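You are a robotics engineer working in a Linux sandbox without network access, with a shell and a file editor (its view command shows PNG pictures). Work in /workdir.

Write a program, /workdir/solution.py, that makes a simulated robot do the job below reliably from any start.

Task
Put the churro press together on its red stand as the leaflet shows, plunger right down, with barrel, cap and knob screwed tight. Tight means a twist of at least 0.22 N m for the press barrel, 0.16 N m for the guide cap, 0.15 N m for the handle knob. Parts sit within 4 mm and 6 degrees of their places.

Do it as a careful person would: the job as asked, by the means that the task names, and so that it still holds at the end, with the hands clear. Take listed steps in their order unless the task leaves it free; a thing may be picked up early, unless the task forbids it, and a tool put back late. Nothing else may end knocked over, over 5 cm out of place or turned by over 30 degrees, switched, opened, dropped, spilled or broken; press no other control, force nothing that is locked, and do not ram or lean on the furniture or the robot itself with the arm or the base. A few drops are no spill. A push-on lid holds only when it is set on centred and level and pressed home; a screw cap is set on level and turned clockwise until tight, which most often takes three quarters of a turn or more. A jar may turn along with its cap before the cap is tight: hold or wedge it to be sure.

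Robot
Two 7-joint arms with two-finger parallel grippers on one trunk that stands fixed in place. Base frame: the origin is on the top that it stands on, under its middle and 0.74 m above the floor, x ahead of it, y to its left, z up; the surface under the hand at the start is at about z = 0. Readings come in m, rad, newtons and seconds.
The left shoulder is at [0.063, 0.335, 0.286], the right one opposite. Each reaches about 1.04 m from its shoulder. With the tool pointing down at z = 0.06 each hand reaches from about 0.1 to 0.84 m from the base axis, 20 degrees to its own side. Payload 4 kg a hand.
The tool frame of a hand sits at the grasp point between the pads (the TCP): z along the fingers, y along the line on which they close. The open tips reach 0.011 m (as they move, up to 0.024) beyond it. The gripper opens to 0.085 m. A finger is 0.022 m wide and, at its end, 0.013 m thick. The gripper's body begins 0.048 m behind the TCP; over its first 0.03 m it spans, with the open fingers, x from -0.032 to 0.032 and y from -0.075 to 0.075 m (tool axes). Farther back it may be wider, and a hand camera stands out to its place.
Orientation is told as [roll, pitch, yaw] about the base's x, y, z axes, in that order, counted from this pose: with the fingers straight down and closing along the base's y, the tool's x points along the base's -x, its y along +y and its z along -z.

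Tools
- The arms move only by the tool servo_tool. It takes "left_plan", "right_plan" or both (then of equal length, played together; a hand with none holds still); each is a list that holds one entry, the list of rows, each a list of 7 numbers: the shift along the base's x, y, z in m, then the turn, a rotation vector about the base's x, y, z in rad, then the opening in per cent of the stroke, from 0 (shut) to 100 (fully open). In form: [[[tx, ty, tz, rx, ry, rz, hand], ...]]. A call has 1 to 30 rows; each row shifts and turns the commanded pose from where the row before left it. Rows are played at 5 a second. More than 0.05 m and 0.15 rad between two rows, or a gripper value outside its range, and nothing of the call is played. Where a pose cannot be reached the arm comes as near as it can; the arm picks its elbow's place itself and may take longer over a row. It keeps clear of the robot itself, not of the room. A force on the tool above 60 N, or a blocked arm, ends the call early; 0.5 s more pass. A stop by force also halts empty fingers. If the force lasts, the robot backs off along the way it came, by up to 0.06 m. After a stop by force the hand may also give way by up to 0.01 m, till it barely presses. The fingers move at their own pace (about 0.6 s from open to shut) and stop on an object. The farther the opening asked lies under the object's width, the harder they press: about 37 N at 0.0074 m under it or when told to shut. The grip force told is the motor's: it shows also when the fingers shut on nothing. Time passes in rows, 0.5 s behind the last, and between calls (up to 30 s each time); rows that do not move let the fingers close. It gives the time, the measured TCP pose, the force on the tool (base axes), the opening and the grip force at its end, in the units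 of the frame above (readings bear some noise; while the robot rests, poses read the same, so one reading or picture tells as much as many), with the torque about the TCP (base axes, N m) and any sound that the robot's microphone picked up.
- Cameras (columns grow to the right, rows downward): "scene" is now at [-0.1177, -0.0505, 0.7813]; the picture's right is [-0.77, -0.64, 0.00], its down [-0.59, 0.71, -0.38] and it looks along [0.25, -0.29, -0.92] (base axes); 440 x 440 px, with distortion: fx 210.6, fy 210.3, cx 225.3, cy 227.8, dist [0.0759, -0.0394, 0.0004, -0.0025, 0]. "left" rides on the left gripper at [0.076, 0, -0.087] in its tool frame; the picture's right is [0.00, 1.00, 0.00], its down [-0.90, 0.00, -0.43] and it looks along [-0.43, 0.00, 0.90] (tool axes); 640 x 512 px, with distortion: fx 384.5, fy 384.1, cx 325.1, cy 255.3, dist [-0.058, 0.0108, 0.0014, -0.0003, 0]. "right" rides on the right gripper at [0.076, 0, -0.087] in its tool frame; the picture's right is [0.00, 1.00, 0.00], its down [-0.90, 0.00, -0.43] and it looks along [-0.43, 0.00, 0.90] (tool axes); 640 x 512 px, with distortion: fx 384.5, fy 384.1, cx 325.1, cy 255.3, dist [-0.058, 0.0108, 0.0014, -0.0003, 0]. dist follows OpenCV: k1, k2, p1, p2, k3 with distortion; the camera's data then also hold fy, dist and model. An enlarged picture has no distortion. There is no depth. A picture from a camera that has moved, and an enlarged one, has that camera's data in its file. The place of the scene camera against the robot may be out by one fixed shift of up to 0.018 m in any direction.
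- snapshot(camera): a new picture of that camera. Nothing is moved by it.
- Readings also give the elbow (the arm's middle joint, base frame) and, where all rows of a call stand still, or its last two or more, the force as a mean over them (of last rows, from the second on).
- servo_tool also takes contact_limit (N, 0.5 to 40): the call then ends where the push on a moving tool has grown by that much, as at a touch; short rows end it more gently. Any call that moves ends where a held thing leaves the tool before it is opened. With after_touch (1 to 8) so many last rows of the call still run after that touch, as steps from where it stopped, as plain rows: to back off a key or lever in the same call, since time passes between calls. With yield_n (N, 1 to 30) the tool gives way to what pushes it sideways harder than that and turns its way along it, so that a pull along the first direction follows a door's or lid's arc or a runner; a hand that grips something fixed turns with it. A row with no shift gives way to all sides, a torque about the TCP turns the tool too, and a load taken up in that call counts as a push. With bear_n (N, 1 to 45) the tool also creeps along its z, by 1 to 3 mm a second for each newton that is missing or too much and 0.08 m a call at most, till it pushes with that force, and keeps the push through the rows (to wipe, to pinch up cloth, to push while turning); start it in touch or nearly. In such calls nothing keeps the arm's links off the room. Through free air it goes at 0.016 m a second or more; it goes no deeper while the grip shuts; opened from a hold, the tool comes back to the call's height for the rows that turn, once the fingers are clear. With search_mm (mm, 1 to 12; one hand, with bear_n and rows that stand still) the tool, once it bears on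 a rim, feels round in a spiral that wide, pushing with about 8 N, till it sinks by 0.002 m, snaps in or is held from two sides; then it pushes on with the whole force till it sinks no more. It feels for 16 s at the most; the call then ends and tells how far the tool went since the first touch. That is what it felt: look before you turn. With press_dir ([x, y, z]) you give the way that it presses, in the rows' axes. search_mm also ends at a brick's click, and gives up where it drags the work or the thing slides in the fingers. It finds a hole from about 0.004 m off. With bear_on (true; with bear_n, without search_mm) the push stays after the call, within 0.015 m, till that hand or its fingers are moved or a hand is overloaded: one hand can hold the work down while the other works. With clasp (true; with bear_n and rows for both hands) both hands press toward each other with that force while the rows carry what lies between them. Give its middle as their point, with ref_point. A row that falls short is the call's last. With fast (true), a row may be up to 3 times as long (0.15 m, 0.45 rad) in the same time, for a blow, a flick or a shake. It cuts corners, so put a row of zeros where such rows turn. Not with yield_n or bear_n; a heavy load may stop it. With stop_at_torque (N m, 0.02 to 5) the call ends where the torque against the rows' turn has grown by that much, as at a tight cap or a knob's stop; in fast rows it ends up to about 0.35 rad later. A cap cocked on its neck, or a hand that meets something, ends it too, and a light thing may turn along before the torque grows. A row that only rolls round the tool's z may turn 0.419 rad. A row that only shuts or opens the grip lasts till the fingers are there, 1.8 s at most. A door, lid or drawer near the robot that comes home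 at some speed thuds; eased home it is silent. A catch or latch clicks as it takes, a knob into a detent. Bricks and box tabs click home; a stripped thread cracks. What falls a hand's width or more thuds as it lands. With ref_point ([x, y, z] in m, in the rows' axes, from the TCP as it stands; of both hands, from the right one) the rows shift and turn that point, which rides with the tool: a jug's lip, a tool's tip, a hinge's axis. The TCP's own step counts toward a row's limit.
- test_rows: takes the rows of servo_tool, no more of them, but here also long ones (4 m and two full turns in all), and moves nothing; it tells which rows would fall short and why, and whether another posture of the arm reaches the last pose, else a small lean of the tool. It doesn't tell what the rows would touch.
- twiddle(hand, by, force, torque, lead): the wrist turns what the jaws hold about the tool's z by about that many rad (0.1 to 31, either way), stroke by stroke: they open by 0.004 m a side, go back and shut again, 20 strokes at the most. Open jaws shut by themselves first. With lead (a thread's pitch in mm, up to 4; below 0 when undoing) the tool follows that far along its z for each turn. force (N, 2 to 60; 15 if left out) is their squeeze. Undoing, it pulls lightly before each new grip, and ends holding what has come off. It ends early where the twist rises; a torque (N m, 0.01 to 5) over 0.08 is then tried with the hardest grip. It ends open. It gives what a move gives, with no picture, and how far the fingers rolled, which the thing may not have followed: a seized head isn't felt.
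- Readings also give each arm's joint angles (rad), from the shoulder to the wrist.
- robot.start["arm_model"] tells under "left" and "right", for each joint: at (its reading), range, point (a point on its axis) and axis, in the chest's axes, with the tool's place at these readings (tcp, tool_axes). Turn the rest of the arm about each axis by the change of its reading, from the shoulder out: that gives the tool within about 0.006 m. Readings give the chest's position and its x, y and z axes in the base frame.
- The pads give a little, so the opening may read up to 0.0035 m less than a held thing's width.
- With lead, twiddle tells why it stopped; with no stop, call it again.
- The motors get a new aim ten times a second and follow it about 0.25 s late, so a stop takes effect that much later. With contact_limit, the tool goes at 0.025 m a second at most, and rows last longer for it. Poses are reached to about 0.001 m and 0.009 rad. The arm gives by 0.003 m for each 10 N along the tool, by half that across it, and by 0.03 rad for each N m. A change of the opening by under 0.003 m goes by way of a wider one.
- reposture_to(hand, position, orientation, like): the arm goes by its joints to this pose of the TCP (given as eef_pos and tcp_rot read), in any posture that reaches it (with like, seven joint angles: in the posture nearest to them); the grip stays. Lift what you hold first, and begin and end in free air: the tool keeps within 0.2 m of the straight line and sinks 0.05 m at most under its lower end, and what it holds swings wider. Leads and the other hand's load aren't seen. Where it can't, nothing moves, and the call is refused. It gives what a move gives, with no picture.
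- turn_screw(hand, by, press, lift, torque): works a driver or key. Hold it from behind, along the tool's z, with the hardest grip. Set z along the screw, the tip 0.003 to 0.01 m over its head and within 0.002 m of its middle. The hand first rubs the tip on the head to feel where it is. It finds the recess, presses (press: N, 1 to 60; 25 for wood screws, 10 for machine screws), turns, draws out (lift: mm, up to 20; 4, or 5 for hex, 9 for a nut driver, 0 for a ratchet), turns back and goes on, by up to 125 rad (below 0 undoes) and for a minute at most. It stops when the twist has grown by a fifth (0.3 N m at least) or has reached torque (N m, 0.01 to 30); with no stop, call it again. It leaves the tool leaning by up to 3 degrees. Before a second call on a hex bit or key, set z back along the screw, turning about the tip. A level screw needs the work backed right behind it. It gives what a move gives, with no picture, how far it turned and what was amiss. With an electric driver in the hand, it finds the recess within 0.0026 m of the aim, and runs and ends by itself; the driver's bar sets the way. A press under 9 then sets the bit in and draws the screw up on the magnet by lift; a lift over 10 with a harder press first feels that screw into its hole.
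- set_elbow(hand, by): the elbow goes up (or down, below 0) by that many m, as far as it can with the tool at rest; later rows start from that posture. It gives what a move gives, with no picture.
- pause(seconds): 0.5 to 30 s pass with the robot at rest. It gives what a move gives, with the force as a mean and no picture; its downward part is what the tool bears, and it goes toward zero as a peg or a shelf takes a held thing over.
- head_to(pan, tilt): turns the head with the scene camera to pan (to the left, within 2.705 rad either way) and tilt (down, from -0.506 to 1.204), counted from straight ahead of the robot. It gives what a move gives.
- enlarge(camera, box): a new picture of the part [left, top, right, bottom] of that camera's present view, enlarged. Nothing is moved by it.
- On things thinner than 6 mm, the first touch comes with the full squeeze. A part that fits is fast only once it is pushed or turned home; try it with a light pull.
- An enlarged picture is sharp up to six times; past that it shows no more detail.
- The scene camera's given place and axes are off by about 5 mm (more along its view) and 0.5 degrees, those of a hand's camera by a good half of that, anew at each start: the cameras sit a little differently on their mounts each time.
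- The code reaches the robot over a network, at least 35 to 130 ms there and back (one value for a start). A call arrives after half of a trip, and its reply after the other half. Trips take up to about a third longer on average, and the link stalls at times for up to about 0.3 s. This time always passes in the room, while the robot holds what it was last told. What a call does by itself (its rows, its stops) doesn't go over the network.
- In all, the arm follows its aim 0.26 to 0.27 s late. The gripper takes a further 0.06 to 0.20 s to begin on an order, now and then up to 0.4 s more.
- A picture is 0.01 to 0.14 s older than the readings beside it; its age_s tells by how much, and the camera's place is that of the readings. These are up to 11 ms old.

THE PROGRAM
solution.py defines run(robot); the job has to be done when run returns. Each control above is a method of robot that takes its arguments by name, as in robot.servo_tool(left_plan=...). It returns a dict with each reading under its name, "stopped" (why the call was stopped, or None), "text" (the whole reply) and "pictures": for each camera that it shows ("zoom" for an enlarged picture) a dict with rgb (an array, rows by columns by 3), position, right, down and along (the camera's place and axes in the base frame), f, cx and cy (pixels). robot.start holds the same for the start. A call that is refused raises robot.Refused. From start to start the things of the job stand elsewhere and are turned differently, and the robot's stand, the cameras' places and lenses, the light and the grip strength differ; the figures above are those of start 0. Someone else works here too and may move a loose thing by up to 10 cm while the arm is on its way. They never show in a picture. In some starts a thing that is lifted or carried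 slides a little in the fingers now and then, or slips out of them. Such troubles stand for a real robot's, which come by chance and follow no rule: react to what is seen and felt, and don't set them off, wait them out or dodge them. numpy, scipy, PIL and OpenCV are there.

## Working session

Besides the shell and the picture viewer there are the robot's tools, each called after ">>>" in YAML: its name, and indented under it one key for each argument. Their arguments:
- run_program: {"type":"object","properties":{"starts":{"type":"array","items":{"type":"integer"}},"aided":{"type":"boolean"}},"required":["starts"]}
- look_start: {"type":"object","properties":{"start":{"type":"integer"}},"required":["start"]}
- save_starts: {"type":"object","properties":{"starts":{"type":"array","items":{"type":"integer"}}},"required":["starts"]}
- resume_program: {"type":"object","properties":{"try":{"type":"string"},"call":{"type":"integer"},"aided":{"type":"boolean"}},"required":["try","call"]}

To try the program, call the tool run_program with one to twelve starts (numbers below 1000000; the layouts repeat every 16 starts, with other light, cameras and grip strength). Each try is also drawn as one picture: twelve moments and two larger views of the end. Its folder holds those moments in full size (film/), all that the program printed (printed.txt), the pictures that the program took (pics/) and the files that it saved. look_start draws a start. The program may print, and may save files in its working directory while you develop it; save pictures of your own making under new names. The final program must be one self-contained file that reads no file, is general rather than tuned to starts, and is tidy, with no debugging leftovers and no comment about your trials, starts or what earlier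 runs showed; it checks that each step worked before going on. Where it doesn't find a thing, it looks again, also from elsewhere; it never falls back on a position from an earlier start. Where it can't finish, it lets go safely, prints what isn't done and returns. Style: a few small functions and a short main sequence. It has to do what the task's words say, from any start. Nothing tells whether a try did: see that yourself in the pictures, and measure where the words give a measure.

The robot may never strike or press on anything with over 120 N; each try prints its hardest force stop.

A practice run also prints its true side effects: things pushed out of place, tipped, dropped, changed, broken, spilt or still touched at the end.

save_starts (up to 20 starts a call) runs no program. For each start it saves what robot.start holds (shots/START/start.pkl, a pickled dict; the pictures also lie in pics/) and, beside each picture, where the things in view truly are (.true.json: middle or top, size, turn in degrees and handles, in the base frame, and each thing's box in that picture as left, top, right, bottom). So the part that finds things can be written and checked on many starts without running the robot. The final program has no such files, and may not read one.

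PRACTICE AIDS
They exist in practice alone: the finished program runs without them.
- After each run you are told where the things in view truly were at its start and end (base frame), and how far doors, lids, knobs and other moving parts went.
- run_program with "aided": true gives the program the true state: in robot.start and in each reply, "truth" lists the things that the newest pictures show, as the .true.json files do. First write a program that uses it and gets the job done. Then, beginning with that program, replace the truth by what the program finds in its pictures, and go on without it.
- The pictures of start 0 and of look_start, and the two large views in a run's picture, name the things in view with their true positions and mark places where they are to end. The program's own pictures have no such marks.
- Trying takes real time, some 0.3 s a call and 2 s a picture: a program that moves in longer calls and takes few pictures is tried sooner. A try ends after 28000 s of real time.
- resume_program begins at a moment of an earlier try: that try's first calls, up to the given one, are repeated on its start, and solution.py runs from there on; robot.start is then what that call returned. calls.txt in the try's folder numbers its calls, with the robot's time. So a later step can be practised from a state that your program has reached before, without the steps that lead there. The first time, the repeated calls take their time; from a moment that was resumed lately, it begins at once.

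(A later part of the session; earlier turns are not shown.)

```bash
cd /workdir; cat dev/src/c_arm.py dev/src/d_bench.py
```

```text
# ---------------------------------------------------------------- arms

STROKE = 0.085
FLIP = np.diag([-1.0, 1.0, -1.0])


def pointing(direction, lean=0.0):
    """Tool axes with the fingers down, the camera toward `direction` and the wrist leaning that way."""
    return spin(UP, direction) @ spin(Y, lean) @ np.diag([1.0, -1.0, -1.0])


class Arm:
    """One arm: its readings, its kinematics and its moves. Both arms share one dict of readings."""

    def __init__(self, robot, side, readings):
        self.robot, self.side, self.readings = robot, side, readings
        self.camera, self.opening = Camera(), STROKE
        model, chain, joints = readings["arm_model"][side], np.eye(4), []
        chest = frame(readings["chest position"], np.array(readings["chest axes"]).T)
        for angle, point, axis in zip(model["at"], np.array(model["point"]), unit(np.array(model["axis"]))):
            joints.append((placed(chest @ chain, point), (chest @ chain)[:3, :3] @ axis))
            chain = chain @ turned(np.eye(4), spin(axis, -angle), point)
        self.upright = chest @ chain @ frame(model["tcp"], np.array(model["tool_axes"]).T)
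        self.shoulder = np.append(joints[0][0][:2], joints[1][0][2])
        self.links = np.diff([joints[i][0][2] for i in (1, 3, 5)] + [self.upright[2, 3]])
        self.signs = np.sign([axis.sum() for _, axis in joints])
        self.limits = np.array(model["range"]).T

    @property
    def pose(self):
        axes = Rotation.from_euler("xyz", self.readings[f"{self.side}_tcp_rot"]).as_matrix() @ FLIP
        return frame(self.readings[f"{self.side}_eef_pos"], axes)

    @property
    def width(self):
        return self.readings[f"{self.side}_width"]

    def bearing(self, point):
        return heading(point - self.shoulder)

    def posture(self, pose, margin=0.06):
        """The joint angles for this pose with the elbow on top, or None where it is out of reach."""
        upper, fore, hand = self.links
        wrist = pose[:3, 3] - hand * pose[:3, 2] - self.shoulder
        span = np.linalg.norm(wrist)
        if not upper - fore < span < upper + fore:
            return None
        elbow = np.arccos((span**2 - upper**2 - fore**2) / (2 * upper * fore))
        lift = np.arccos(wrist[2] / span) - np.arccos((upper**2 + span**2 - fore**2) / (2 * upper * span))
        rest = (spin(UP, heading(wrist)) @ spin(Y, lift + elbow)).T @ pose[:3, :3] @ self.upright[:3, :3].T
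        roll, bend, twist = heading(rest[:, 2]), np.arccos(np.clip(rest[2, 2], -1, 1)), np.arctan2(rest[2, 1], -rest[2, 0])
        if abs(roll) > np.pi / 2:
            roll, bend, twist = roll + np.pi, -bend, twist + np.pi
        angles = wrap(np.array([heading(wrist), lift, 0, elbow, roll, bend, twist]) * self.signs)
        return angles if ((angles > self.limits[0] + margin) & (angles < self.limits[1] - margin)).all() else None

    def path(self, start, goal, shares):
        """Poses on the way from start to goal, swinging round the arm's own base."""
        ends = []
        for pose in (start, goal):
            out, bearing = pose[:3, 3] - self.shoulder, self.bearing(pose[:3, 3])
            ends.append((np.array([bearing, np.hypot(*out[:2]), out[2]]), spin(UP, -bearing) @ pose[:3, :3]))
        (a, axes), (b, last_axes) = ends
        turn, poses = turn_between(axes, last_axes), []
        for share in shares:
            bearing, out, rise = a + (b - a) * share
            place = self.shoulder + out * level(bearing) + rise * UP
            poses.append(frame(place, spin(UP, bearing) @ spin(turn, share) @ axes))
        return poses

    def call(self, tool, **arguments):
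        reply = getattr(self.robot, tool)(**arguments)
        self.readings.update(reply)
        return reply

    def play(self, steps, **options):
        """Plays steps of shift and turn; returns why they were stopped, or None."""
        rows = [[*map(float, step), float(100 * self.opening / STROKE)] for step in steps]
        for first in range(0, len(rows), 30):
            stopped = self.call("servo_tool", **{f"{self.side}_plan": [rows[first : first + 30]]}, **options)["stopped"]
            if stopped:
                return stopped
        return None

    def steps_to(self, goal, shares):
        poses = self.path(self.pose, goal, shares)
        return np.array([np.r_[b[:3, 3] - a[:3, 3], turn_between(a, b)] for a, b in zip(poses, poses[1:])])

    def move(self, goal, pace=(0.045, 0.14), **options):
        """A smooth move through free air; `pace` is the longest shift and turn of a row."""
        for _ in range(3):
            steps = np.linalg.norm(self.steps_to(goal, np.linspace(0, 1, 21)).reshape(-1, 2, 3), axis=-1)
            count = int(np.ceil((steps.max(0) / pace).max() * 20 * np.pi / 2 + 1e-6))
            steps = self.steps_to(goal, (1 - np.cos(np.linspace(0, np.pi, count + 1))) / 2)
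            stopped = self.play(steps, **options)
            if stopped:
                raise Failed(f"a move was stopped: {stopped}")
            if np.linalg.norm(goal[:3, 3] - self.pose[:3, 3]) < 0.004 and np.linalg.norm(turn_between(self.pose, goal)) < 0.03:
                return
        raise Failed(f"the {self.side} hand does not reach {goal[:3, 3].round(3)}")

    def centre(self, goal, point=np.zeros(3)):
        """Small shifts till a point that rides with the tool is where the goal puts it."""
        for _ in range(4):
            error = placed(goal, point) - placed(self.pose, point)
            if np.linalg.norm(error * (1, 1, 0.3)) < 0.35 * MM:
                return
            self.play([np.r_[0.65 * error, 0, 0, 0]])

    def feel(self, shift, force, step=1.5 * MM):
        """A slow straight move that ends at a touch; returns whether it touched."""
        count = int(np.ceil(np.linalg.norm(shift) / step + 1e-6))
        return bool(self.play([np.r_[shift / count, 0, 0, 0]] * count, contact_limit=force))

    def grip(self, opening):
        self.opening = min(opening, STROKE)
        self.play(np.zeros((3, 6)))

    def load(self):
        """The upward force on the tool at rest."""
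        return self.call("pause", seconds=1.0)[f"{self.side}_ft_force"][2]

    def swing(self, goal):
        """Goes to a pose high in free air by the joints, which also sets the elbow back on top."""
        angles = self.posture(goal)
        if angles is None:
            raise Failed(f"the {self.side} hand does not reach {goal[:3, 3].round(3)}")
        turn = Rotation.from_matrix(goal[:3, :3] @ FLIP).as_euler("xyz")
        try:
            self.call("reposture_to", hand=self.side, position=goal[:3, 3].tolist(), orientation=turn.tolist(), like=angles.tolist())
        except self.robot.Refused:
            self.move(goal)

    def look(self, fixed=()):
        self.play(np.zeros((1, 6)))
        picture = self.call("snapshot", camera=self.side)["pictures"][self.side]
        return View(picture, self.pose, self.width, self.camera, fixed)

# ---------------------------------------------------------------- the bench

HIGH = 0.40  # the hand is over everything at this height
SURE = 0.27  # the least score at which a thing counts as seen
LOOSE = ("nozzle", "barrel", "plunger", "cap", "handle", "knob", "rest")


class Bench:
    """The two arms and what is known of the table: the loose things, the press so far and other clutter."""

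    def __init__(self, robot):
        readings = dict(robot.start)
        arms = [Arm(robot, side, readings) for side in ("left", "right")]
        self.hand, self.helper = arms if readings["pictures"]["scene"]["along"][1] > 0 else arms[::-1]
        self.loose, self.press, self.clutter = {}, {}, np.zeros((0, 3))
        self.held = None  # (name, pose in the tool's frame)

    @property
    def stand(self):
        return self.press["stand"]

    def on_axis(self, height):
        return self.stand[:3, 3] + height * UP

    def look(self):
        return self.hand.look([(SHAPES[name], pose) for name, pose in self.press.items()])

    def things(self):
        bases = [("arm base", frame(arm.shoulder * (1, 1, 0))) for arm in (self.hand, self.helper)]
        return [*self.loose.items(), *self.press.items(), *bases]

    def points(self, without=None):
        return np.vstack([placed(pose, SKINS[name]) for name, pose in self.things() if name != without])

    def lookout(self, bearing, out):
        return frame(self.hand.shoulder * (1, 1, 0) + out * level(bearing) + HIGH * UP, pointing(bearing))

    def rise(self, arm):
        arm.move(shifted(arm.pose, max(HIGH - arm.pose[2, 3], 0) * UP))

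    def travel(self, goal):
        """Up, across and down, with the way across as low as keeps clear of everything."""
        hand, points = self.hand, np.vstack([self.points(), self.clutter])
        pace = (0.025, 0.1) if self.held else (0.045, 0.14)
        start, routes = hand.pose, []
        for height in max(start[2, 3], goal[2, 3]) + np.arange(0, 0.31, 0.02):
            ends = [shifted(pose, (height - pose[2, 3]) * UP) for pose in (start, goal)]
            gaps = [clearance(pose, hand.width, points, self.held) for pose in hand.path(*ends, np.linspace(0, 1, 17))]
            routes.append((min(*gaps, 0.02) - 0.02 * height, ends))
            if min(gaps) > 0.02:
                break
        for pose in (*max(routes, key=lambda route: route[0])[1], goal):
            if np.abs(pose - hand.pose).max() > 0.01 or pose is goal:
                hand.move(pose, pace)


def clearance(tool, width, points, held=None):
    """The least gap between the hand, with what it holds, and the points or the table."""
    points = points[np.linalg.norm(points - placed(tool, 0.08 * -UP), axis=1) < 0.3]
    shape = hand_shape(width)
    gaps = [placed(tool, np.vstack([block.corners for block in shape[2:-1]]))[:, 2].min()]
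    if len(points):
        gaps.append(distance(shape, tool, points).min())
    if held and len(points):
        gaps.append(distance(SHAPES[held[0]], tool @ held[1], points).min())
    if held:
        gaps.append(placed(tool @ held[1], SKINS[held[0]])[:, 2].min())
    return min(gaps)


def sweep(bench, out):
    """Pictures of the table all round the working arm."""
    hand, views = bench.hand, []
    bearings = np.radians([110, 74, 38, 2, -34, -70]) * np.sign(hand.shoulder[1])
    bench.rise(hand)
    hand.opening = STROKE
    hand.swing(bench.lookout(bearings[0], out))
    for bearing in bearings:
        hand.move(bench.lookout(bearing, out))
        views.append(bench.look())
    return views


def measure_stand(bench, views):
    """Finds the stand, then measures it and the camera's mount together in close pictures."""
    hand, mount_slack = bench.hand, [3 * MM] * 3 + [0.006] * 3
    plate, sure = find("stand", views, hand.shoulder + 0.1 * X, 0.5, standing("stand"))
    if sure < SURE:
        return False
    tries = []
    for quarter in range(4):
        pose = turned(plate, spin(UP, quarter * np.pi / 2), placed(plate, SHAPES["stand"][0].middle))
        hand.camera.mount = np.eye(4)
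        pose, support = fit("stand", pose, views, reaches=(12, 5, 4, 3, 2), mount_slack=mount_slack)
        tries.append((best_views(support), pose, hand.camera.mount))
    _, pose, hand.camera.mount = max(tries, key=lambda item: item[0])
    bearing = hand.bearing(pose[:3, 3])
    hand.move(frame(pose[:3, 3] + HIGH * UP, pointing(bearing + 1.4)))
    for turn in (1.4, 0, -1.4):
        hand.move(frame(pose[:3, 3] + 0.23 * UP, pointing(bearing + turn)))
        views.append(hand.look())
    pose, support = fit("stand", pose, views, reaches=(16, 5, 4, 3, 2, 2, 1.5), mount_slack=mount_slack)
    if support[-3:].min() > 0.4:
        bench.press["stand"] = pose
    return bool(bench.press)


def survey(bench):
    """Parks the other arm, then finds the stand, the loose things and the clutter round them."""
    for out, swap in ((0.36, False), (0.46, False), (0.36, True)):
        if swap:
            bench.hand, bench.helper = bench.helper, bench.hand
        bench.rise(bench.helper)
        bench.helper.move(frame(bench.helper.shoulder * (1, 1, 0) + (0.36, 0, HIGH), bench.helper.pose[:3, :3]))
        views = sweep(bench, out)
        if measure_stand(bench, views):
            break
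    else:
        raise Failed("the stand was not found")
    for name in LOOSE:
        pose, sure = find(name, views[:-3], bench.stand[:3, 3], 0.4, standing(name))
        if sure > SURE:
            bench.loose[name] = pose
    bench.clutter = clutter(views, [(SHAPES[name], pose) for name, pose in bench.things()], bench.stand[:3, 3])


def update(bench, views):
    """Follows the loose things in new pictures; returns the names of those that were seen."""
    seen = set()
    for name, pose in bench.loose.items():
        if max(view.shows(placed(pose, SKINS[name])).mean() for view in views) < 0.5:
            continue
        found, sure = judged(name, pose, views)
        if sure < SURE:
            found, sure = find(name, views, pose[:3, 3], 0.14, standing(name))
        if sure > SURE:
            bench.loose[name] = found
            seen.add(name)
    return seen


def locate(bench, name):
    """Makes sure where a part is now: from over its last place, then from all round."""
    hand = bench.hand
    hand.opening = STROKE
    if name in bench.loose:
        place = bench.loose[name][:3, 3]
        out = np.clip(np.linalg.norm((place - hand.shoulder)[:2]) + 0.08, 0.28, 0.5)
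        bench.rise(hand)
        hand.swing(bench.lookout(hand.bearing(place), out))
        if name in update(bench, [bench.look()]):
            return
    for out in (0.36, 0.46):
        bench.loose.pop(name, None)
        views = sweep(bench, out)
        update(bench, views)
        pose, sure = find(name, views, bench.stand[:3, 3], 0.5, standing(name))
        if sure > SURE:
            bench.loose[name] = pose
            return
    raise Failed(f"the {name} is nowhere to be seen")
```

```bash
cd /workdir; cat dev/src/e_job.py dev/src/z_dev.py; cat dev/off.py dev/notes.sh
```

```text
# ---------------------------------------------------------------- picking up


@dataclass
class Part:
    """A part's sizes in m; its heights on the press are those of its foot over the table."""

    name: str
    width: float  # between the fingers
    grip: float  # the fingertips stay this far over its foot
    entry: float  # below this height it may touch the press
    rest: float  # it is let go at this height
    home: float  # it belongs at this height
    twist: float = 0.0  # it is tightened with this many N m
    pitch: float = 0.0


NOZZLE = Part("nozzle", 0.0454, 0.037, 0.096, 0.059, 0.057)
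BARREL = Part("barrel", 0.054, 0.080, 0.106, 0.095, 0.090, 0.35, 0.002)
PLUNGER = Part("plunger", 0.012, 0.109, 0.205, 0.106, 0.106)
CAP = Part("cap", 0.038, 0.0145, 0.271, 0.202, 0.197, 0.26, 0.002)
HANDLE = Part("handle", 0.022, 0.003, 0.271, 0.244, 0.244)
KNOB = Part("knob", 0.0296, 0.010, 0.271, 0.269, 0.263, 0.24, 0.001)
PLAY = 0.018  # the open fingers are this much wider than the part
HOVER = 0.07 * UP


def grasp_pose(part, foot, direction, lean=0.0):
    """The tool's pose that has an upright part's axis between the pads, and the tips as low as they may go."""
    axes, aside = pointing(direction, lean), 9 * MM * np.sin(lean)
    height = part.grip + 6 * MM * np.cos(lean) + (11 * MM - aside) * np.sin(lean)
    return frame(foot + height * UP - axes @ (aside, 0, reach_of_tips(part.width) - 6 * MM), axes)


def over_press(bench, hold, height, direction):
    """The tool's pose that has the held part upright on the press's axis, with the camera toward `direction`."""
    tool = inverse(hold)
    return frame(bench.on_axis(height), spin(UP, direction - heading(tool[:3, 0] - tool[:3, 2] * 1e-3))) @ tool


def choose_grasp(bench, part):
    """The grasp with the most room round it, of those in which the arm can also set the part on the press."""
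    hand, pose = bench.hand, bench.loose[part.name]
    foot, bearing = pose[:3, 3], hand.bearing(pose[:3, 3])
    turns = np.radians(np.arange(-90, 91, 15))
    if part is HANDLE:
        turns = wrap(heading(pose[:3, 0]) - bearing + np.array([0, np.pi]))
    points, options = bench.points(part.name), []
    for lean, turn in itertools.product(np.radians([0, 8, 16, 22, 28, 34, 40, 46]), turns):
        grasp = grasp_pose(part, foot, bearing + turn, lean)
        setting = over_press(bench, inverse(grasp) @ pose, part.rest - 0.005, hand.bearing(bench.on_axis(0)))
        angles = hand.posture(grasp)
        if angles is None or abs(angles[6]) > 2.0 or hand.posture(setting) is None:
            continue
        poses = [shifted(grasp, share * HOVER) for share in (0, 0.5, 1)]
        room, soft = (min(clearance(p, part.width + PLAY, near) for p in poses) for near in (points, bench.clutter))
        if room > 0.001:
            options.append((min(room, 0.015) + 0.4 * np.clip(soft, -0.01, 0.015) - 0.008 * lean - 0.002 * turn**2, grasp))
    if not options:
        raise Failed(f"there is no room to grip the {part.name}")
    return max(options, key=lambda option: option[0])[1]


def check_grip(bench, part):
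    if abs(bench.hand.width - part.width + 0.001) > 0.004:
        bench.held = None
        raise Failed(f"the fingers are {bench.hand.width / MM:.0f} mm apart, so the {part.name} is not held properly")


def measure_hold(bench, part):
    """Measures how the part sits in the fingers now."""
    check_grip(bench, part)
    view = bench.look()
    axes, pose = view.tool[:3, :3], view.tool @ bench.held[1]
    swing = np.cross(axes.T, pose[:3, 3] - view.tool[:3, 3]).T
    slack = np.block([[axes, swing], [np.zeros((3, 3)), axes]]) * (0.002, 0.0005, 0.002, 0.01, 0.05, 0.01)
    fits = [fit(part.name, pose, [view], slack, reaches) for reaches in ((5, 4, 3, 2, 2), (36, 12, 6, 5, 4, 3, 2, 2))]
    pose, support = max(fits, key=lambda item: item[1][0])
    if support[0] > SURE:
        bench.held = part.name, inverse(view.tool) @ pose


def pick(bench, part):
    hand, name = bench.hand, part.name
    locate(bench, name)
    grasp = choose_grasp(bench, part)
    hand.opening = part.width + PLAY
    bench.travel(shifted(grasp, HOVER))
    pose, sure = judged(name, bench.loose[name], [bench.look()])
    if sure < SURE:
        raise Failed(f"the {name} is no longer where it was seen")
    grasp, bench.loose[name] = pose @ inverse(bench.loose[name]) @ grasp, pose
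    hand.move(shifted(grasp, HOVER * 0.9))
    if hand.feel(grasp[:3, 3] - hand.pose[:3, 3], 4, 5 * MM):
        raise Failed(f"the hand touched something on its way down to the {name}")
    hand.centre(grasp)
    hand.grip(0)
    hold = inverse(hand.pose) @ pose
    bench.held = name, shifted(hold, -Y * placed(hold, part.grip * UP)[1])
    measure_hold(bench, part)
    del bench.loose[name]


# ---------------------------------------------------------------- setting on


def foot_height(bench):
    return (bench.hand.pose @ bench.held[1])[2, 3]


def lower(bench, part, height):
    """Lowers the held part till it touches; returns whether it is down at this height."""
    bench.hand.feel((height - 0.002 - foot_height(bench)) * UP, 4)
    check_grip(bench, part)
    return foot_height(bench) < height + min(2.5 * MM, (part.entry - height) * 0.6)


def feel_for_hole(bench):
    bench.hand.play(np.zeros((3, 6)), bear_n=6, search_mm=4, press_dir=[0, 0, -1])
    bench.hand.play([np.r_[1.5 * MM * UP, 0, 0, 0]])


def turn_onto_square(bench, turn):
    """Turns the handle under a light push, so that it sinks on the square when the two line up."""
    hand = bench.hand
    pivot = (hand.pose @ bench.held[1])[:3, 3] - hand.pose[:3, 3]
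    hand.play([np.r_[0, 0, 0, turn / 30 * UP]] * 30, bear_n=4, press_dir=[0, 0, -1], ref_point=pivot.tolist())
    hand.play([np.r_[1.5 * MM * UP, 0, 0, 0]])


def caught(bench):
    """Whether the knob has taken the thread: lifted a little, it then carries the plunger and the handle."""
    hand = bench.hand
    hand.play([np.r_[2 * MM * UP, 0, 0, 0]] * 2)
    load = hand.load()
    lower(bench, KNOB, KNOB.rest)
    return load


def set_on(bench, part):
    """Carries the held part over the press and lowers it into its place by touch."""
    hand = bench.hand
    direction = hand.bearing(bench.on_axis(0)) + (0.8 if part is HANDLE else 0)
    for _ in range(3):
        bench.travel(over_press(bench, bench.held[1], part.entry + 0.025, direction))
        measure_hold(bench, part)
        goal = over_press(bench, bench.held[1], part.entry + 0.005, direction)
        hand.move(goal, (0.01, 0.05))
        hand.centre(goal, bench.held[1][:3, 3])
        for attempt in range(4):
            if lower(bench, part, part.rest):
                return
            if part is HANDLE and attempt % 2 == 0 and foot_height(bench) < part.entry - 0.005:
                turn_onto_square(bench, 1.6 if attempt else -1.6)
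            elif attempt < 3:
                feel_for_hole(bench)
    raise Failed(f"the {part.name} stops {(foot_height(bench) - part.rest) / MM:.0f} mm too high")


def clear_of_post(bench):
    """Turns the seated handle away from where the other hand is going to block it."""
    hand = bench.hand
    now, bearing = heading((hand.pose @ bench.held[1])[:3, 0]), hand.bearing(bench.on_axis(0))
    wanted = bearing + wrap(heading(bench.stand[:3, 0]) - 0.6 - bearing, np.pi)
    turn = wrap(wanted - heading(hand.pose[:3, 0]))
    hand.play([np.r_[MM * UP, 0, 0, 0]])
    hand.move(turned(hand.pose, spin(UP, turn), bench.on_axis(0)), (0.01, 0.08))
    lower(bench, HANDLE, HANDLE.rest)


def let_go(bench, part):
    hand = bench.hand
    pose = hand.pose @ bench.held[1]
    hand.grip(part.width + PLAY)
    bench.held = None
    hand.move(shifted(hand.pose, HOVER), (0.02, 0.1))
    return pose


def seen_in_place(bench, part, height, direction):
    """Measures a part on the press from where the hand is, and raises Failed if it does not sit at this height."""
    bench.press.pop(part.name, None)
    pose = frame(bench.on_axis(height), spin(UP, direction))
    slack = np.diag([0.0005, 0.0005, 0.003, 0.02, 0.02, 0.1])
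    pose, support = fit(part.name, pose, [bench.look()], slack, (8, 6, 4, 3, 2, 2))
    bench.press[part.name] = pose
    return pose, support


# ---------------------------------------------------------------- screwing


def screw(bench, part):
    """Turns a part down stroke by stroke till the twist rises."""
    hand, bearing, rolled = bench.hand, bench.hand.bearing(bench.on_axis(0)), 0.0
    needed = 2 * np.pi * (part.rest - part.home) / part.pitch
    hand.opening = part.width + 0.012
    hand.move(shifted(grasp_pose(part, bench.on_axis(part.rest), bearing + 1.3), HOVER))
    while rolled < needed + 16:
        height = max(part.rest - part.pitch * rolled / (2 * np.pi), part.home)
        grasp = grasp_pose(part, bench.on_axis(height), bearing + 1.3)
        hand.move(grasp, (0.02, 0.35), fast=True)
        hand.centre(grasp)
        reply = hand.call("twiddle", hand=hand.side, by=2.6, force=22, torque=part.twist, lead=part.pitch / MM)
        rolled += reply["fingers rolled"]
        if reply["stopped"]:
            break
    hand.grip(part.width + PLAY)
    hand.move(shifted(hand.pose, HOVER))
    if "torque asked" not in (reply["stopped"] or ""):
        raise Failed(f"the {part.name} did not come tight in {rolled:.0f} rad ({reply['stopped']})")
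    return rolled


def block_handle(bench):
    """Sets the other hand's shut fingers in the way of the handle, where the leaflet has it end."""
    helper = bench.helper
    end = bench.stand[:3, 1] * np.sign(bench.stand[:3, 1] @ (helper.shoulder - bench.on_axis(0)))
    ahead = np.cross(end, UP)
    along = unit(-0.82 * end - 0.57 * ahead - 0.17 * UP)
    across = unit(np.cross(along, UP))
    tip = bench.on_axis(HANDLE.home + 0.01) + 0.0445 * end + 0.021 * ahead
    post = frame(tip - reach_of_tips(0) * along, np.c_[np.cross(across, along), across, along])
    helper.grip(0)
    helper.swing(shifted(post, -0.22 * along))
    helper.move(shifted(post, -0.04 * along))
    if helper.feel(post[:3, 3] - helper.pose[:3, 3], 5, 4 * MM):
        raise Failed("the other hand met something on its way to the handle")
    helper.centre(post)
    return shifted(post, -0.22 * along)


# ---------------------------------------------------------------- the job


def put_in(bench, part):
    for attempt in range(4):
        try:
            pick(bench, part)
            set_on(bench, part)
            break
        except Failed as trouble:
            print(f"{part.name}: {trouble}")
            if attempt == 3 or bench.held and abs(bench.hand.width - part.width) < 0.005:
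                raise
            bench.held = None
            bench.hand.grip(part.width + PLAY)
    if part is HANDLE:
        clear_of_post(bench)
    if part is KNOB:
        caught(bench)
    pose = let_go(bench, part)
    seen_in_place(bench, part, part.rest if part.twist else part.home, heading(pose[:3, 0]))


def tighten(bench, part):
    away = block_handle(bench) if part is KNOB else None
    screw(bench, part)
    if away is not None:
        bench.helper.move(away)
    seen_in_place(bench, part, part.home, 0)


def run(robot):
    bench = Bench(robot)
    try:
        survey(bench)
        for part in (NOZZLE, BARREL, PLUNGER, CAP, HANDLE, KNOB):
            put_in(bench, part)
            if part.twist:
                tighten(bench, part)
        seen_in_place(bench, HANDLE, HANDLE.home, heading(bench.stand[:3, 1]))
        bench.rise(bench.hand)
    except (Failed, robot.Refused) as trouble:
        print("not done:", trouble)


# ---- development only
import pickle as _pk, time as _tm, traceback as _tb
_LOG, _NOTES = [], []
_NAMES={'star nozzle':'nozzle','press barrel':'barrel','plunger':'plunger','guide cap':'cap','cross handle':'handle','handle knob':'knob','nozzle rest':'rest'}
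class _Rec:
    def __init__(s, robot): s.r=robot; s.start=robot.start; s.Refused=robot.Refused; s.last=robot.start
    def __getattr__(s, name):
        def f(**k):
            try: r=getattr(s.r,name)(**k)
            except s.r.Refused as e: _note('REFUSED',name,str(e)[:200]); raise
            _LOG.append((name,k,dict(r))); s.last=r
            extra=[l[:170] for l in r['text'].split('\n') if not l.startswith(('left_','right_','chest','head','time_s','right joints','left joints','truth','stops so','fingers rolled','strokes','stopped:')) and name!='snapshot']
            if extra or name=='twiddle' or 'contact_limit' in k or 'bear_n' in k:
                h='left' if 'left_plan' in k else 'right'
                _note('   .',name,{a:b for a,b in k.items() if a in('contact_limit','bear_n','search_mm')},r.get('fingers rolled',''),np.round(np.array(r[h+'_eef_pos'])*1e3,1),'F',r[h+'_ft_force'],'w',r[h+'_width'],r['stopped'] if name=='twiddle' else '',[e.replace('the force on the tool changed by as much as was asked','TOUCH').split('; the commanded')[0] for e in extra])
            return r
        return f
def _note(*a):
    _NOTES.append(f"{len(_LOG):4d} {_R[0].last.get('time_s',0):6.1f} "+' '.join(str(x) for x in a))
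def _truth(name):
    for n,k,r in _LOG[::-1]:
        if n=='snapshot':
            for t in r.get('truth',[]):
                if _NAMES.get(t['name'])==name: return {a:b for a,b in t.items() if a in('centre','foot_top_z','yaw','tilt','tipped','lean','leans')}
            return None
def _p(pose): return f"{np.round(pose[:3,3]*1e3,1)} ax {np.round(np.degrees(pose[:2,2]),1)} yaw {np.degrees(heading(pose[:3,0])):.0f}"
def _wrap(name, after):
    f=globals()[name]
    def g(*a,**k):
        r=f(*a,**k); after(r,*a,**k); return r
    globals()[name]=g
_R=[None]; _B=[None]; _FITS=[]
def _fitlog(r,name,pose,views,*a,**k): _FITS.append(r[1].round(2)[-3:].tolist())
_wrap('fit',_fitlog)
_wrap('survey',lambda r,b:(_note('stand',_p(b.stand),'mount',np.round(b.hand.camera.mount[:3,3]*1e3,1),'found',list(b.loose),'cpu',round(_tm.process_time())),_LOG.append(('mount',{},{'mount':b.hand.camera.mount,'stand':b.stand}))))
_wrap('find',lambda r,name,*a:_note('find',name,round(r[1],2),_p(r[0]) if r[0] is not None else None))
_wrap('choose_grasp',lambda r,b,p:_note('== grasp',p.name,_p(b.loose[p.name]),'lean',round(np.degrees(np.arccos(min(1,-r[2,2])))),'turn',round(np.degrees(wrap(heading(r[:3,0])-b.hand.bearing(b.loose[p.name][:3,3])))),'room',round(1e3*clearance(r,p.width+PLAY,b.points(p.name))),round(1e3*clearance(r,p.width+PLAY,b.clutter))))
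_mh=measure_hold
def measure_hold(b,p):
    before=b.held[1]; _mh(b,p); d=b.held[1]
    _LOG.append(('hold',{},{'name':p.name,'before':before,'after':d,'press':dict(b.press)}))
    g=(p.grip+0.008)*UP
    _note('hold',p.name,'moved',np.round((placed(d,g)-placed(before,g))*1e3,1),np.round(np.degrees(turn_between(before,d)),1),'sup',_FITS[-2:],'w',b.hand.width,_p(b.hand.pose@d),_truth(p.name))
_wrap('lower',lambda r,b,p,h:_note('lower',p.name,r,_p(b.hand.pose@b.held[1]),'off',np.round(((b.hand.pose@b.held[1])[:2,3]-b.stand[:2,3])*1e3,1)))
_wrap('seen_in_place',lambda r,b,p,*a:(_note('placed',p.name,_p(b.press[p.name]),_FITS[-1],_truth(p.name)),_LOG.append(('placed',{},{'name':p.name,'press':dict(b.press)}))))
_wrap('screw',lambda r,b,p:_note('screwed',p.name,r))
_wrap('caught',lambda r,b:_note('caught',r))
_jd=judged
def judged(name,pose,views):
    r=_jd(name,pose,views)
    if len(views)==1 and views[0].tool[2,3]<0.3: _note('close',name,round(r[1],2),_FITS[-1],'moved',np.round((r[0]-pose)[:2,3]*1e3,1),_p(r[0]),_truth(name))
    return r
_run=run
def run(robot):
    global print
    _R[0]=_Rec(robot); import builtins
    def print(*a): _note('PRINT',*a); builtins.print(*[str(x)[:160] for x in a])
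    np.set_printoptions(suppress=True)
    try: _run(_R[0])
    except Exception: print(_tb.format_exc()[-150:]); _note(_tb.format_exc())
    _note('end cpu',round(_tm.process_time()))
    open('notes.txt','w').write('\n'.join(_NOTES)+'\n'); _pk.dump(_LOG,open('log.pkl','wb'))
import sys,pickle,glob,time,numpy as np,cv2,os
def load():
    g={'__name__':'sol'}
    import types; m=types.ModuleType('sol'); sys.modules['sol']=m
    for f in sorted(glob.glob('/workdir/dev/src/[a-y]_*.py')): exec(compile(open(f).read(),f,'exec'),m.__dict__)
    return m
S=load()
NAMES={'star nozzle':'nozzle','press barrel':'barrel','plunger':'plunger','guide cap':'cap','cross handle':'handle','handle knob':'knob','nozzle rest':'rest'}
from scipy.spatial.transform import Rotation as Rot
def toolT(r,h='right'): return S.frame(r[h+'_eef_pos'],Rot.from_euler('xyz',r[h+'_tcp_rot']).as_matrix()@np.diag([-1.,1,-1]))
def views_of(run,h='right',m=None):
    L=pickle.load(open(glob.glob(f'/workdir/runs/{run}*/log.pkl')[0],'rb')); mount=S.Camera(); V=[];T={};last=None
    if m is not None: mount.mount=m
    for n,k,r in L:
        if h+'_eef_pos' in r: last=r
        for t in r.get('truth',[]): T.setdefault(NAMES.get(t['name'],t['name']),t)
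        if h in r.get('pictures',{}) and last is not None:
            v=S.View(r['pictures'][h],toolT(last,h),last[h+'_width'],mount); v.truth={NAMES.get(t['name'],t['name']):t for t in r.get('truth',[])}; V.append(v)
    return V,T
def tpose(t): return S.frame([t['centre'][0],t['centre'][1],t['foot_top_z'][0]],S.spin(S.UP,np.radians(t['yaw'])))
def draw(v,things,scale=2,box=None):
    im=v.rgb.copy(); im[v.clear==0]=im[v.clear==0]//2+np.array([0,60,0],np.uint8)
    im=cv2.resize(im,None,fx=scale,fy=scale,interpolation=cv2.INTER_CUBIC); allp=[]
    for name,pose in things:
        P,uv,_=v.outline(name,pose,0.003); allp.append(uv)
        for u in ((uv+.5)*scale-.5):
            if abs(u).max()<1e4: cv2.circle(im,tuple(int(x*16) for x in u),14,(0,255,255),-1,cv2.LINE_AA,4)
    if box:
        c=(np.vstack(allp).min(0)+np.vstack(allp).max(0))/2*scale
        im=cv2.getRectSubPix(im,(box,box),(float(c[0]),float(c[1])))
    return im
def tile(ims,out='/tmp/m.png',W=1800):
    rows=[[]];w=0
    for i in ims:
        if w+i.shape[1]>W and rows[-1]: rows.append([]);w=0
        rows[-1].append(i);w+=i.shape[1]
    H=sum(max(i.shape[0] for i in r) for r in rows); M=np.zeros((H,max(sum(i.shape[1] for i in r) for r in rows),3),np.uint8);y=0
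    for r in rows:
        x=0
        for i in r: M[y:y+i.shape[0],x:x+i.shape[1]]=i;x+=i.shape[1]
        y+=max(i.shape[0] for i in r)
    cv2.imwrite(out,M[...,::-1])
RUNS=[os.path.basename(d) for d in sorted(glob.glob('/workdir/runs/018*')+glob.glob('/workdir/runs/020*'))]
def ring_of(T):
    y=T['rest']['centre'][1]; return np.array([0.158,-0.55,0]) if y<-0.6 else np.array([0.208,-0.25 if y>-0.4 else -0.30,0])
def calibrated(run):
    pose,m=pickle.load(open('/workdir/dev/cal.pkl','rb'))[run]; V,T=views_of(run,m=m)
    return V,T,pose
def events(run):
    """yields (kind, name, view, info) for the close pictures of a dev run"""
    L=pickle.load(open(glob.glob(f'/workdir/runs/{run}*/log.pkl')[0],'rb')); cam=S.Camera(); out=[]; last=None; raw=[]
    for n,k,r in L:
        if n=='mount': cam.mount=r['mount']; stand=r['stand']
    for i,(n,k,r) in enumerate(L):
        if 'right_eef_pos' in r: last=r
        if n=='snapshot':
            v=S.View(r['pictures']['right'],toolT(last),last['right_width'],cam); v.truth={NAMES.get(t['name'],t['name']):t for t in r.get('truth',[])}; v.i=i; v.width=last['right_width']
            out.append(['look',None,v,None])
        if n in('hold','placed'):
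            out[-1][0]=n; out[-1][1]=r['name']; out[-1][3]=r
            out[-1][2].fixed=[(S.SHAPES[a],p) for a,p in r['press'].items() if a!=r['name']]
    return out,stand
#!/bin/bash
# notes.sh RUNGLOB [grep pattern]
for d in /workdir/runs/$1*; do echo "##### $(basename $d)"; grep -E "${2:-.}" $d/notes.txt | grep -vE "${3:-NOTHING}" | cut -c1-${4:-230}; done
```

```bash
cd /workdir; dev/notes.sh 021_start48 . "twiddle.*2\.[0-9]+ .*None" 220; ls runs/021_start48 runs/021_start48/film; cat runs/021_start48/printed.txt | head -30
```

```text
##### 021_start48
  22    0.0 find stand 0.46 [ 212.2 -297.1    0. ] ax [0. 0.] yaw 0
  32    0.0 find nozzle 0.52 [ 186.8 -552.     0. ] ax [0. 0.] yaw -0
  32    0.0 find barrel 0.56 [ 122.2 -449.7    0. ] ax [0. 0.] yaw -0
  32    0.0 find plunger 0.6 [172.3 -93.9   0. ] ax [0. 0.] yaw 0
  32    0.0 find cap 0.56 [ 302.1 -163.9    0. ] ax [0. 0.] yaw -0
  32    0.0 find handle 0.55 [ 322.1 -341.1    0. ] ax [0. 0.] yaw 139
  32    0.0 find knob 0.57 [208.1 -17.2   0. ] ax [0. 0.] yaw 0
  32    0.0 find rest 0.58 [ 297.4 -440.1    0. ] ax [0. 0.] yaw 0
  32    0.0 stand [ 207.7 -300.2    0. ] ax [0. 0.] yaw -0 mount [ 2.5 -0.7 -1.5] found ['nozzle', 'barrel', 'plunger', 'cap', 'handle', 'knob', 'rest'] cpu 21
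  37    0.0 find nozzle 0.27 [ 187.1 -551.7    0. ] ax [0. 0.] yaw -0
  37    0.0 == grasp nozzle [ 187.1 -551.7    0. ] ax [0. 0.] yaw -0 lean 16 turn 30 room 59 11
  41    0.0 close nozzle 0.62 [0.62] moved [ 1.  -0.8] [ 188.1 -552.4    0. ] ax [0. 0.] yaw 0 {'centre': [0.187, -0.552, 0.025], 'yaw': -80.0, 'tilt': 0, 'foot_top_z': [0.0, 0.049]}
  43   85.9    . servo_tool {'contact_limit': 4}  [ 189.  -553.1   60.7] F [-0.1, 0.3, -0.2] w 0.0632  []
  51    0.0 hold nozzle moved [-0.2  0.2  1.8] [-0.2 -0.3  0.1] sup [[0.65], [0.65]] w 0.0448 [ 187.5 -551.7   -1.6] ax [0.4 0. ] yaw 0 {'centre': [0.188, -0.551, 0.025], 'yaw': -80.0, 'tilt': 0, 'foot_top_z': [0.0, 0.04
  57    0.0 hold nozzle moved [-0.6  0.1  0. ] [ 0.   0.1 -0. ] sup [[0.62], [0.62]] w 0.0448 [ 207.4 -300.7  121.3] ax [ 0.1 -0.1] yaw 42 {'centre': [0.208, -0.3, 0.147], 'yaw': -38.0, 'tilt': 0, 'foot_top_z': [0.123, 0
  63  112.4    . servo_tool {'contact_limit': 4}  [ 210.7 -299.2  120. ] F [0.1, 0.0, 0.7] w 0.0448  ['stopped in row 30 (right hand): TOUCH']
  63  112.4 lower nozzle True [ 207.8 -300.3   57.6] ax [-0.4  0.2] yaw 42 off [ 0.1 -0. ]
  67    0.0 placed nozzle [ 207.8 -300.2   55.6] ax [ 0.3 -0.1] yaw 42 [0.74] {'centre': [0.208, -0.3, 0.082], 'yaw': -37.0, 'tilt': 0, 'foot_top_z': [0.057, 0.106]}
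  72    0.0 == grasp barrel [ 122.2 -451.2    0. ] ax [0. 0.] yaw -0 lean 22 turn 0 room 66 81
  76    0.0 close barrel 0.38 [0.38] moved [0.1 0.3] [ 122.3 -450.8    0. ] ax [0. 0.] yaw -0 {'centre': [0.122, -0.45, 0.058], 'yaw': 87.0, 'tilt': 0, 'foot_top_z': [0.0, 0.115]}
  78  133.0    . servo_tool {'contact_limit': 4}  [ 123.9 -452.2  102.7] F [0.4, 0.2, 0.1] w 0.0723  []
  86    0.0 hold barrel moved [-0.6  0.   4.3] [-0.3  0.6  0.1] sup [[0.38], [0.38]] w 0.054 [ 121.4 -449.9   -3.8] ax [-0.   0.7] yaw -0 {'centre': [0.122, -0.451, 0.058], 'yaw': 87.0, 'tilt': 0, 'foot_top_z': [0.0, 0.1
  92    0.0 hold barrel moved [ 0.5 -0.  -1.1] [ 0.  -0.3 -0. ] sup [[0.5], [0.51]] w 0.054 [ 207.6 -300.4  131.9] ax [ 0.6 -0. ] yaw 74 {'centre': [0.209, -0.3, 0.193], 'yaw': 161.0, 'tilt': 1, 'foot_top_z': [0.135, 0.2
  98  156.0    . servo_tool {'contact_limit': 4}  [ 210.2 -299.8  197.2] F [-2.5, 2.3, -2.5] w 0.0531  []
  98  156.0 lower barrel True [ 207.4 -300.    92.2] ax [-0.2 -0.3] yaw 75 off [-0.3  0.3]
 102    0.0 placed barrel [ 207.6 -300.3   93.1] ax [-0.1  0. ] yaw 75 [0.48] {'centre': [0.208, -0.3, 0.153], 'yaw': 161.0, 'tilt': 0, 'foot_top_z': [0.095, 0.21]}
 137  264.3    . twiddle {} 0.192 [ 208.2 -299.7  189.5] F [0.2, 0.5, 0.1] w 0.0676 the twist at the wrist rose to the torque asked for []
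 139  266.9 screwed barrel 15.797999999999998
 141    0.0 placed barrel [ 207.6 -300.7   88.2] ax [0.1 0.1] yaw -0 [0.61] {'centre': [0.208, -0.3, 0.147], 'yaw': -32.0, 'tilt': 0, 'foot_top_z': [0.09, 0.205]}
 146    0.0 == grasp plunger [172.1 -93.7   0. ] ax [0. 0.] yaw 0 lean 0 turn 0 room 103 68
 150    0.0 close plunger 0.6 [0.6] moved [ 0.4 -0.2] [172.5 -93.9   0. ] ax [0. 0.] yaw 0 {'centre': [0.173, -0.093, 0.083], 'yaw': -79.0, 'tilt': 0, 'foot_top_z': [0.0, 0.165]}
 152  283.1    . servo_tool {'contact_limit': 4}  [173.  -93.5 133.8] F [0.2, 0.8, 0.8] w 0.0298  []
 160    0.0 hold plunger moved [-0.4 -0.1  4. ] [ 0. -0.  0.] sup [[0.61], [0.61]] w 0.0115 [172.4 -94.4  -3.9] ax [0.1 0. ] yaw 0 {'centre': [0.173, -0.093, 0.083], 'yaw': -79.0, 'tilt': 0, 'foot_top_z': [0.0, 0.165]}
 166    0.0 hold plunger moved [-0.2  0.   0.8] [-0.1 -0.   0. ] sup [[0.6], [0.6]] w 0.0115 [ 207.9 -299.4  229.3] ax [ 0.  -0.1] yaw -53 {'centre': [0.209, -0.299, 0.317], 'yaw': -132.0, 'tilt': 0, 'foot_top_z': [0.234
 172  309.4    . servo_tool {'contact_limit': 4}  [ 207.8 -299.6  304.2] F [-0.3, -0.5, -2.1] w 0.0115  []
 173  315.9    . servo_tool {'contact_limit': 4}  [ 208.  -299.3  258.6] F [0.0, -0.2, -0.9] w 0.0115  []
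 174  318.9    . servo_tool {'contact_limit': 4}  [ 207.7 -299.6  241. ] F [0.0, 0.0, -1.3] w 0.0115  []
 174  318.9 lower plunger True [ 207.  -300.2  102.3] ax [-0.2  0.2] yaw -53 off [-0.7  0. ]
 178    0.0 placed plunger [ 207.8 -300.4  105.9] ax [1.  0.1] yaw -53 [0.57] {'centre': [0.209, -0.3, 0.189], 'yaw': -133.0, 'tilt': 0, 'foot_top_z': [0.106, 0.271]}
 183    0.0 == grasp cap [ 302.  -163.3    0. ] ax [0. 0.] yaw -0 lean 0 turn 0 room 53 53
 187    0.0 close cap 0.44 [0.45] moved [ 0.8 -0.2] [ 302.7 -163.5    0. ] ax [0. 0.] yaw 0 {'centre': [0.303, -0.164, 0.015], 'yaw': 110.0, 'tilt': 0, 'foot_top_z': [0.0, 0.029]}
 189  340.5    . servo_tool {'contact_limit': 4}  [ 303.  -163.7   36.5] F [-0.2, 0.8, 0.0] w 0.0565  []
 194    0.0 hold cap moved [-0.2  0.3  2.4] [-0.  -0.7  0. ] sup [[0.47], [0.54]] w 0.0372 [ 302.5 -164.2   -2.4] ax [0.6 0.4] yaw 0 {'centre': [0.303, -0.164, 0.015], 'yaw': 110.0, 'tilt': 0, 'foot_top_z': [0.001, 0.03]
 200    0.0 hold cap moved [-0.4 -0.2  0.7] [ 0.1 -0.3  0. ] sup [[0.54], [0.54]] w 0.0372 [ 207.4 -299.9  295.3] ax [ 0.2 -0.1] yaw -23 {'centre': [0.208, -0.3, 0.313], 'yaw': 87.0, 'tilt': 1, 'foot_top_z': [0.298, 0.32
 206  364.4    . servo_tool {'contact_limit': 4}  [ 208.2 -299.9  270.9] F [-0.3, 0.0, -1.0] w 0.0372  []
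 207  369.3    . servo_tool {'contact_limit': 4}  [ 208.  -299.9  238.3] F [-1.5, 0.3, 1.2] w 0.0372  []
 207  369.3 lower cap True [ 207.5 -300.3  198.4] ax [0.1 0.2] yaw -23 off [-0.2 -0.1]
 211    0.0 placed cap [ 207.1 -300.3  198.2] ax [ 0.5 -0.2] yaw -23 [0.57] {'centre': [0.208, -0.3, 0.217], 'yaw': 87.0, 'tilt': 0, 'foot_top_z': [0.202, 0.231]}
 241  473.6    . twiddle {} 0.035 [ 207.9 -300.7  234. ] F [0.6, 0.6, 0.0] w 0.056 the twist at the wrist rose to the torque asked for []
 243  475.9 screwed cap 15.640999999999998
 245    0.0 placed cap [ 207.7 -301.1  193.2] ax [0.3 0.2] yaw -0 [0.54] {'centre': [0.208, -0.3, 0.212], 'yaw': -91.0, 'tilt': 0, 'foot_top_z': [0.197, 0.226]}
 250    0.0 == grasp handle [ 320.3 -343.4    0. ] ax [0. 0.] yaw 135 lean 0 turn -42 room 18 41
 254    0.0 close handle 0.26 [0.26] moved [ 0.3 -0. ] [ 320.6 -343.4    0. ] ax [0. 0.] yaw 135 {'centre': [0.322, -0.342, 0.01], 'yaw': 139.0, 'tilt': 0, 'foot_top_z': [0.0, 0.019]}
 254    0.0 PRINT handle: the handle is no longer where it was seen
 259    0.0 == grasp handle [ 320.9 -342.9    0. ] ax [0. 0.] yaw 135 lean 0 turn -42 room 18 41
 263    0.0 close handle 0.25 [0.26] moved [ 0.5 -0.5] [ 321.4 -343.4    0. ] ax [0. 0.] yaw 135 {'centre': [0.322, -0.342, 0.01], 'yaw': 139.0, 'tilt': 0, 'foot_top_z': [0.0, 0.019]}
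 263    0.0 PRINT handle: the handle is no longer where it was seen
 268    0.0 == grasp handle [ 321.3 -342.5    0. ] ax [0. 0.] yaw 135 lean 0 turn -42 room 18 41
 272    0.0 close handle 0.29 [0.29] moved [-0.   0.2] [ 321.3 -342.3    0. ] ax [0. 0.] yaw 136 {'centre': [0.322, -0.342, 0.01], 'yaw': 139.0, 'tilt': 0, 'foot_top_z': [0.0, 0.019]}
 274  521.7    . servo_tool {'contact_limit': 4}  [ 322.  -342.    27.6] F [-0.3, 0.8, -0.1] w 0.0401  []
 282    0.0 hold handle moved [-0.1  0.2  2.4] [ 0.  -0.7  0.7] sup [[0.58], [0.5]] w 0.0219 [ 320.7 -342.7   -2.4] ax [ 0.4 -0.5] yaw 135 {'centre': [0.321, -0.343, 0.01], 'yaw': 135.0, 'tilt': 0, 'foot_top_z': [0.0, 0.
 288    0.0 hold handle moved [-0.3  0.3 -0.5] [-0.1  0.2 -0.1] sup [[0.6], [0.6]] w 0.0219 [ 207.6 -301.6  296.6] ax [-0.3 -0.1] yaw -123 {'centre': [0.207, -0.301, 0.308], 'yaw': -123.0, 'tilt': 1, 'foot_top_z': [0.298
 290  544.9    . servo_tool {'contact_limit': 4}  [ 208.  -300.3  287. ] F [-0.2, -0.3, 0.6] w 0.0219  ['stopped in row 15 (right hand): TOUCH']
 290  544.9 lower handle False [ 208.5 -300.1  257.4] ax [ 0.1 -0.3] yaw -123 off [0.8 0.1]
 291  551.4    . servo_tool {'bear_n': 4}  [ 207.5 -299.1  271.7] F [0.2, 0.3, 3.9] w 0.0219  []
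 293  553.0    . servo_tool {'contact_limit': 4}  [ 207.5 -299.1  271.8] F [-0.1, 0.6, 0.0] w 0.0219  []
 293  553.0 lower handle True [ 207.6 -299.7  242.2] ax [-0.2  0.1] yaw 145 off [-0.1  0.5]
 296  555.3    . servo_tool {'contact_limit': 4}  [ 207.1 -299.2  271.9] F [-0.7, -0.7, 0.7] w 0.0219  []
 296  555.3 lower handle True [ 207.2 -299.8  242.3] ax [-0.3  0.2] yaw 145 off [-0.5  0.4]
 300    0.0 placed handle [ 207.6 -300.   242.4] ax [ 0.4 -0.5] yaw 145 [0.69] {'centre': [0.208, -0.3, 0.254], 'yaw': 145.0, 'tilt': 0, 'foot_top_z': [0.244, 0.263]}
 305    0.0 == grasp knob [208.1 -16.7   0. ] ax [0. 0.] yaw 0 lean 0 turn 60 room 48 3
 309    0.0 close knob 0.38 [0.44] moved [-0.   0.1] [208.  -16.6   0. ] ax [0. 0.] yaw 0 {'centre': [0.209, -0.016, 0.015], 'yaw': -11.0, 'tilt': 0, 'foot_top_z': [0.0, 0.029]}
 311  578.1    . servo_tool {'contact_limit': 4}  [208.4 -16.2  33. ] F [0.0, 0.9, 0.8] w 0.0475  []
 319    0.0 hold knob moved [-1.5 -0.3  3.3] [ 0.1  1.  -0. ] sup [[0.43], [0.48]] w 0.0288 [208.8 -17.5  -3.3] ax [ 0.7 -0.7] yaw 0 {'centre': [0.209, -0.016, 0.015], 'yaw': -11.0, 'tilt': 0, 'foot_top_z': [0.0, 0.029]}
 326    0.0 hold knob moved [0.5 0.5 0. ] [-0.1 -0.5 -0. ] sup [[0.5], [0.5]] w 0.0288 [ 207.5 -300.6  296. ] ax [0.6 0.2] yaw -113 {'centre': [0.209, -0.3, 0.314], 'yaw': -124.0, 'tilt': 1, 'foot_top_z': [0.299, 0.329]}
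 331  603.2    . servo_tool {'contact_limit': 4}  [ 209.2 -299.4  302.6] F [-0.6, -0.7, -2.0] w 0.0288  []
 331  603.2 lower knob True [ 207.9 -300.   265.6] ax [-0.2  0.3] yaw -114 off [0.2 0.2]
 334  606.7    . servo_tool {'contact_limit': 4}  [ 209.  -299.4  303.9] F [0.4, -0.2, -1.5] w 0.0288  []
 334  606.7 lower knob True [ 207.8 -300.   266.9] ax [-0.3  0.3] yaw -114 off [0.1 0.2]
 334  606.7 caught -1.8
 338    0.0 placed knob [ 207.4 -300.5  265.8] ax [-0.2 -0.5] yaw -114 [0.57] {'centre': [0.208, -0.3, 0.283], 'yaw': -124.0, 'tilt': 0, 'foot_top_z': [0.269, 0.298]}
 343  622.1    . servo_tool {'contact_limit': 5}  [ 242.  -237.5  258.3] F [-0.2, -0.1, 0.1] w 0.0001  []
 422  869.2    . twiddle {} 0.035 [ 207.4 -299.7  295.7] F [0.0, 0.5, -0.1] w 0.0439 the twist at the wrist rose to the torque asked for []
 424  871.5 screwed knob 41.65099999999999
 427    0.0 placed knob [ 207.4 -300.2  260.9] ax [-0.3  0.7] yaw 0 [0.63] {'centre': [0.207, -0.3, 0.277], 'yaw': 13.0, 'tilt': 0, 'foot_top_z': [0.263, 0.292]}
 430    0.0 placed handle [ 207.1 -300.5  242.2] ax [ 0.3 -0.5] yaw 89 [0.73] {'centre': [0.207, -0.3, 0.253], 'yaw': 89.0, 'tilt': 0, 'foot_top_z': [0.244, 0.263]}
 432  877.0 end cpu 44
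runs/021_start48:
calls.txt
film
film.png
log.pkl
notes.txt
pics
printed.txt
solution.py

runs/021_start48/film:
00_0s.png
01_25s.png
02_78s.png
03_105s.png
04_150s.png
05_193s.png
06_278s.png
07_351s.png
08_500s.png
09_619s.png
10_827s.png
11_877s.png
handle: the handle is no longer where it was seen
handle: the handle is no longer where it was seen
```

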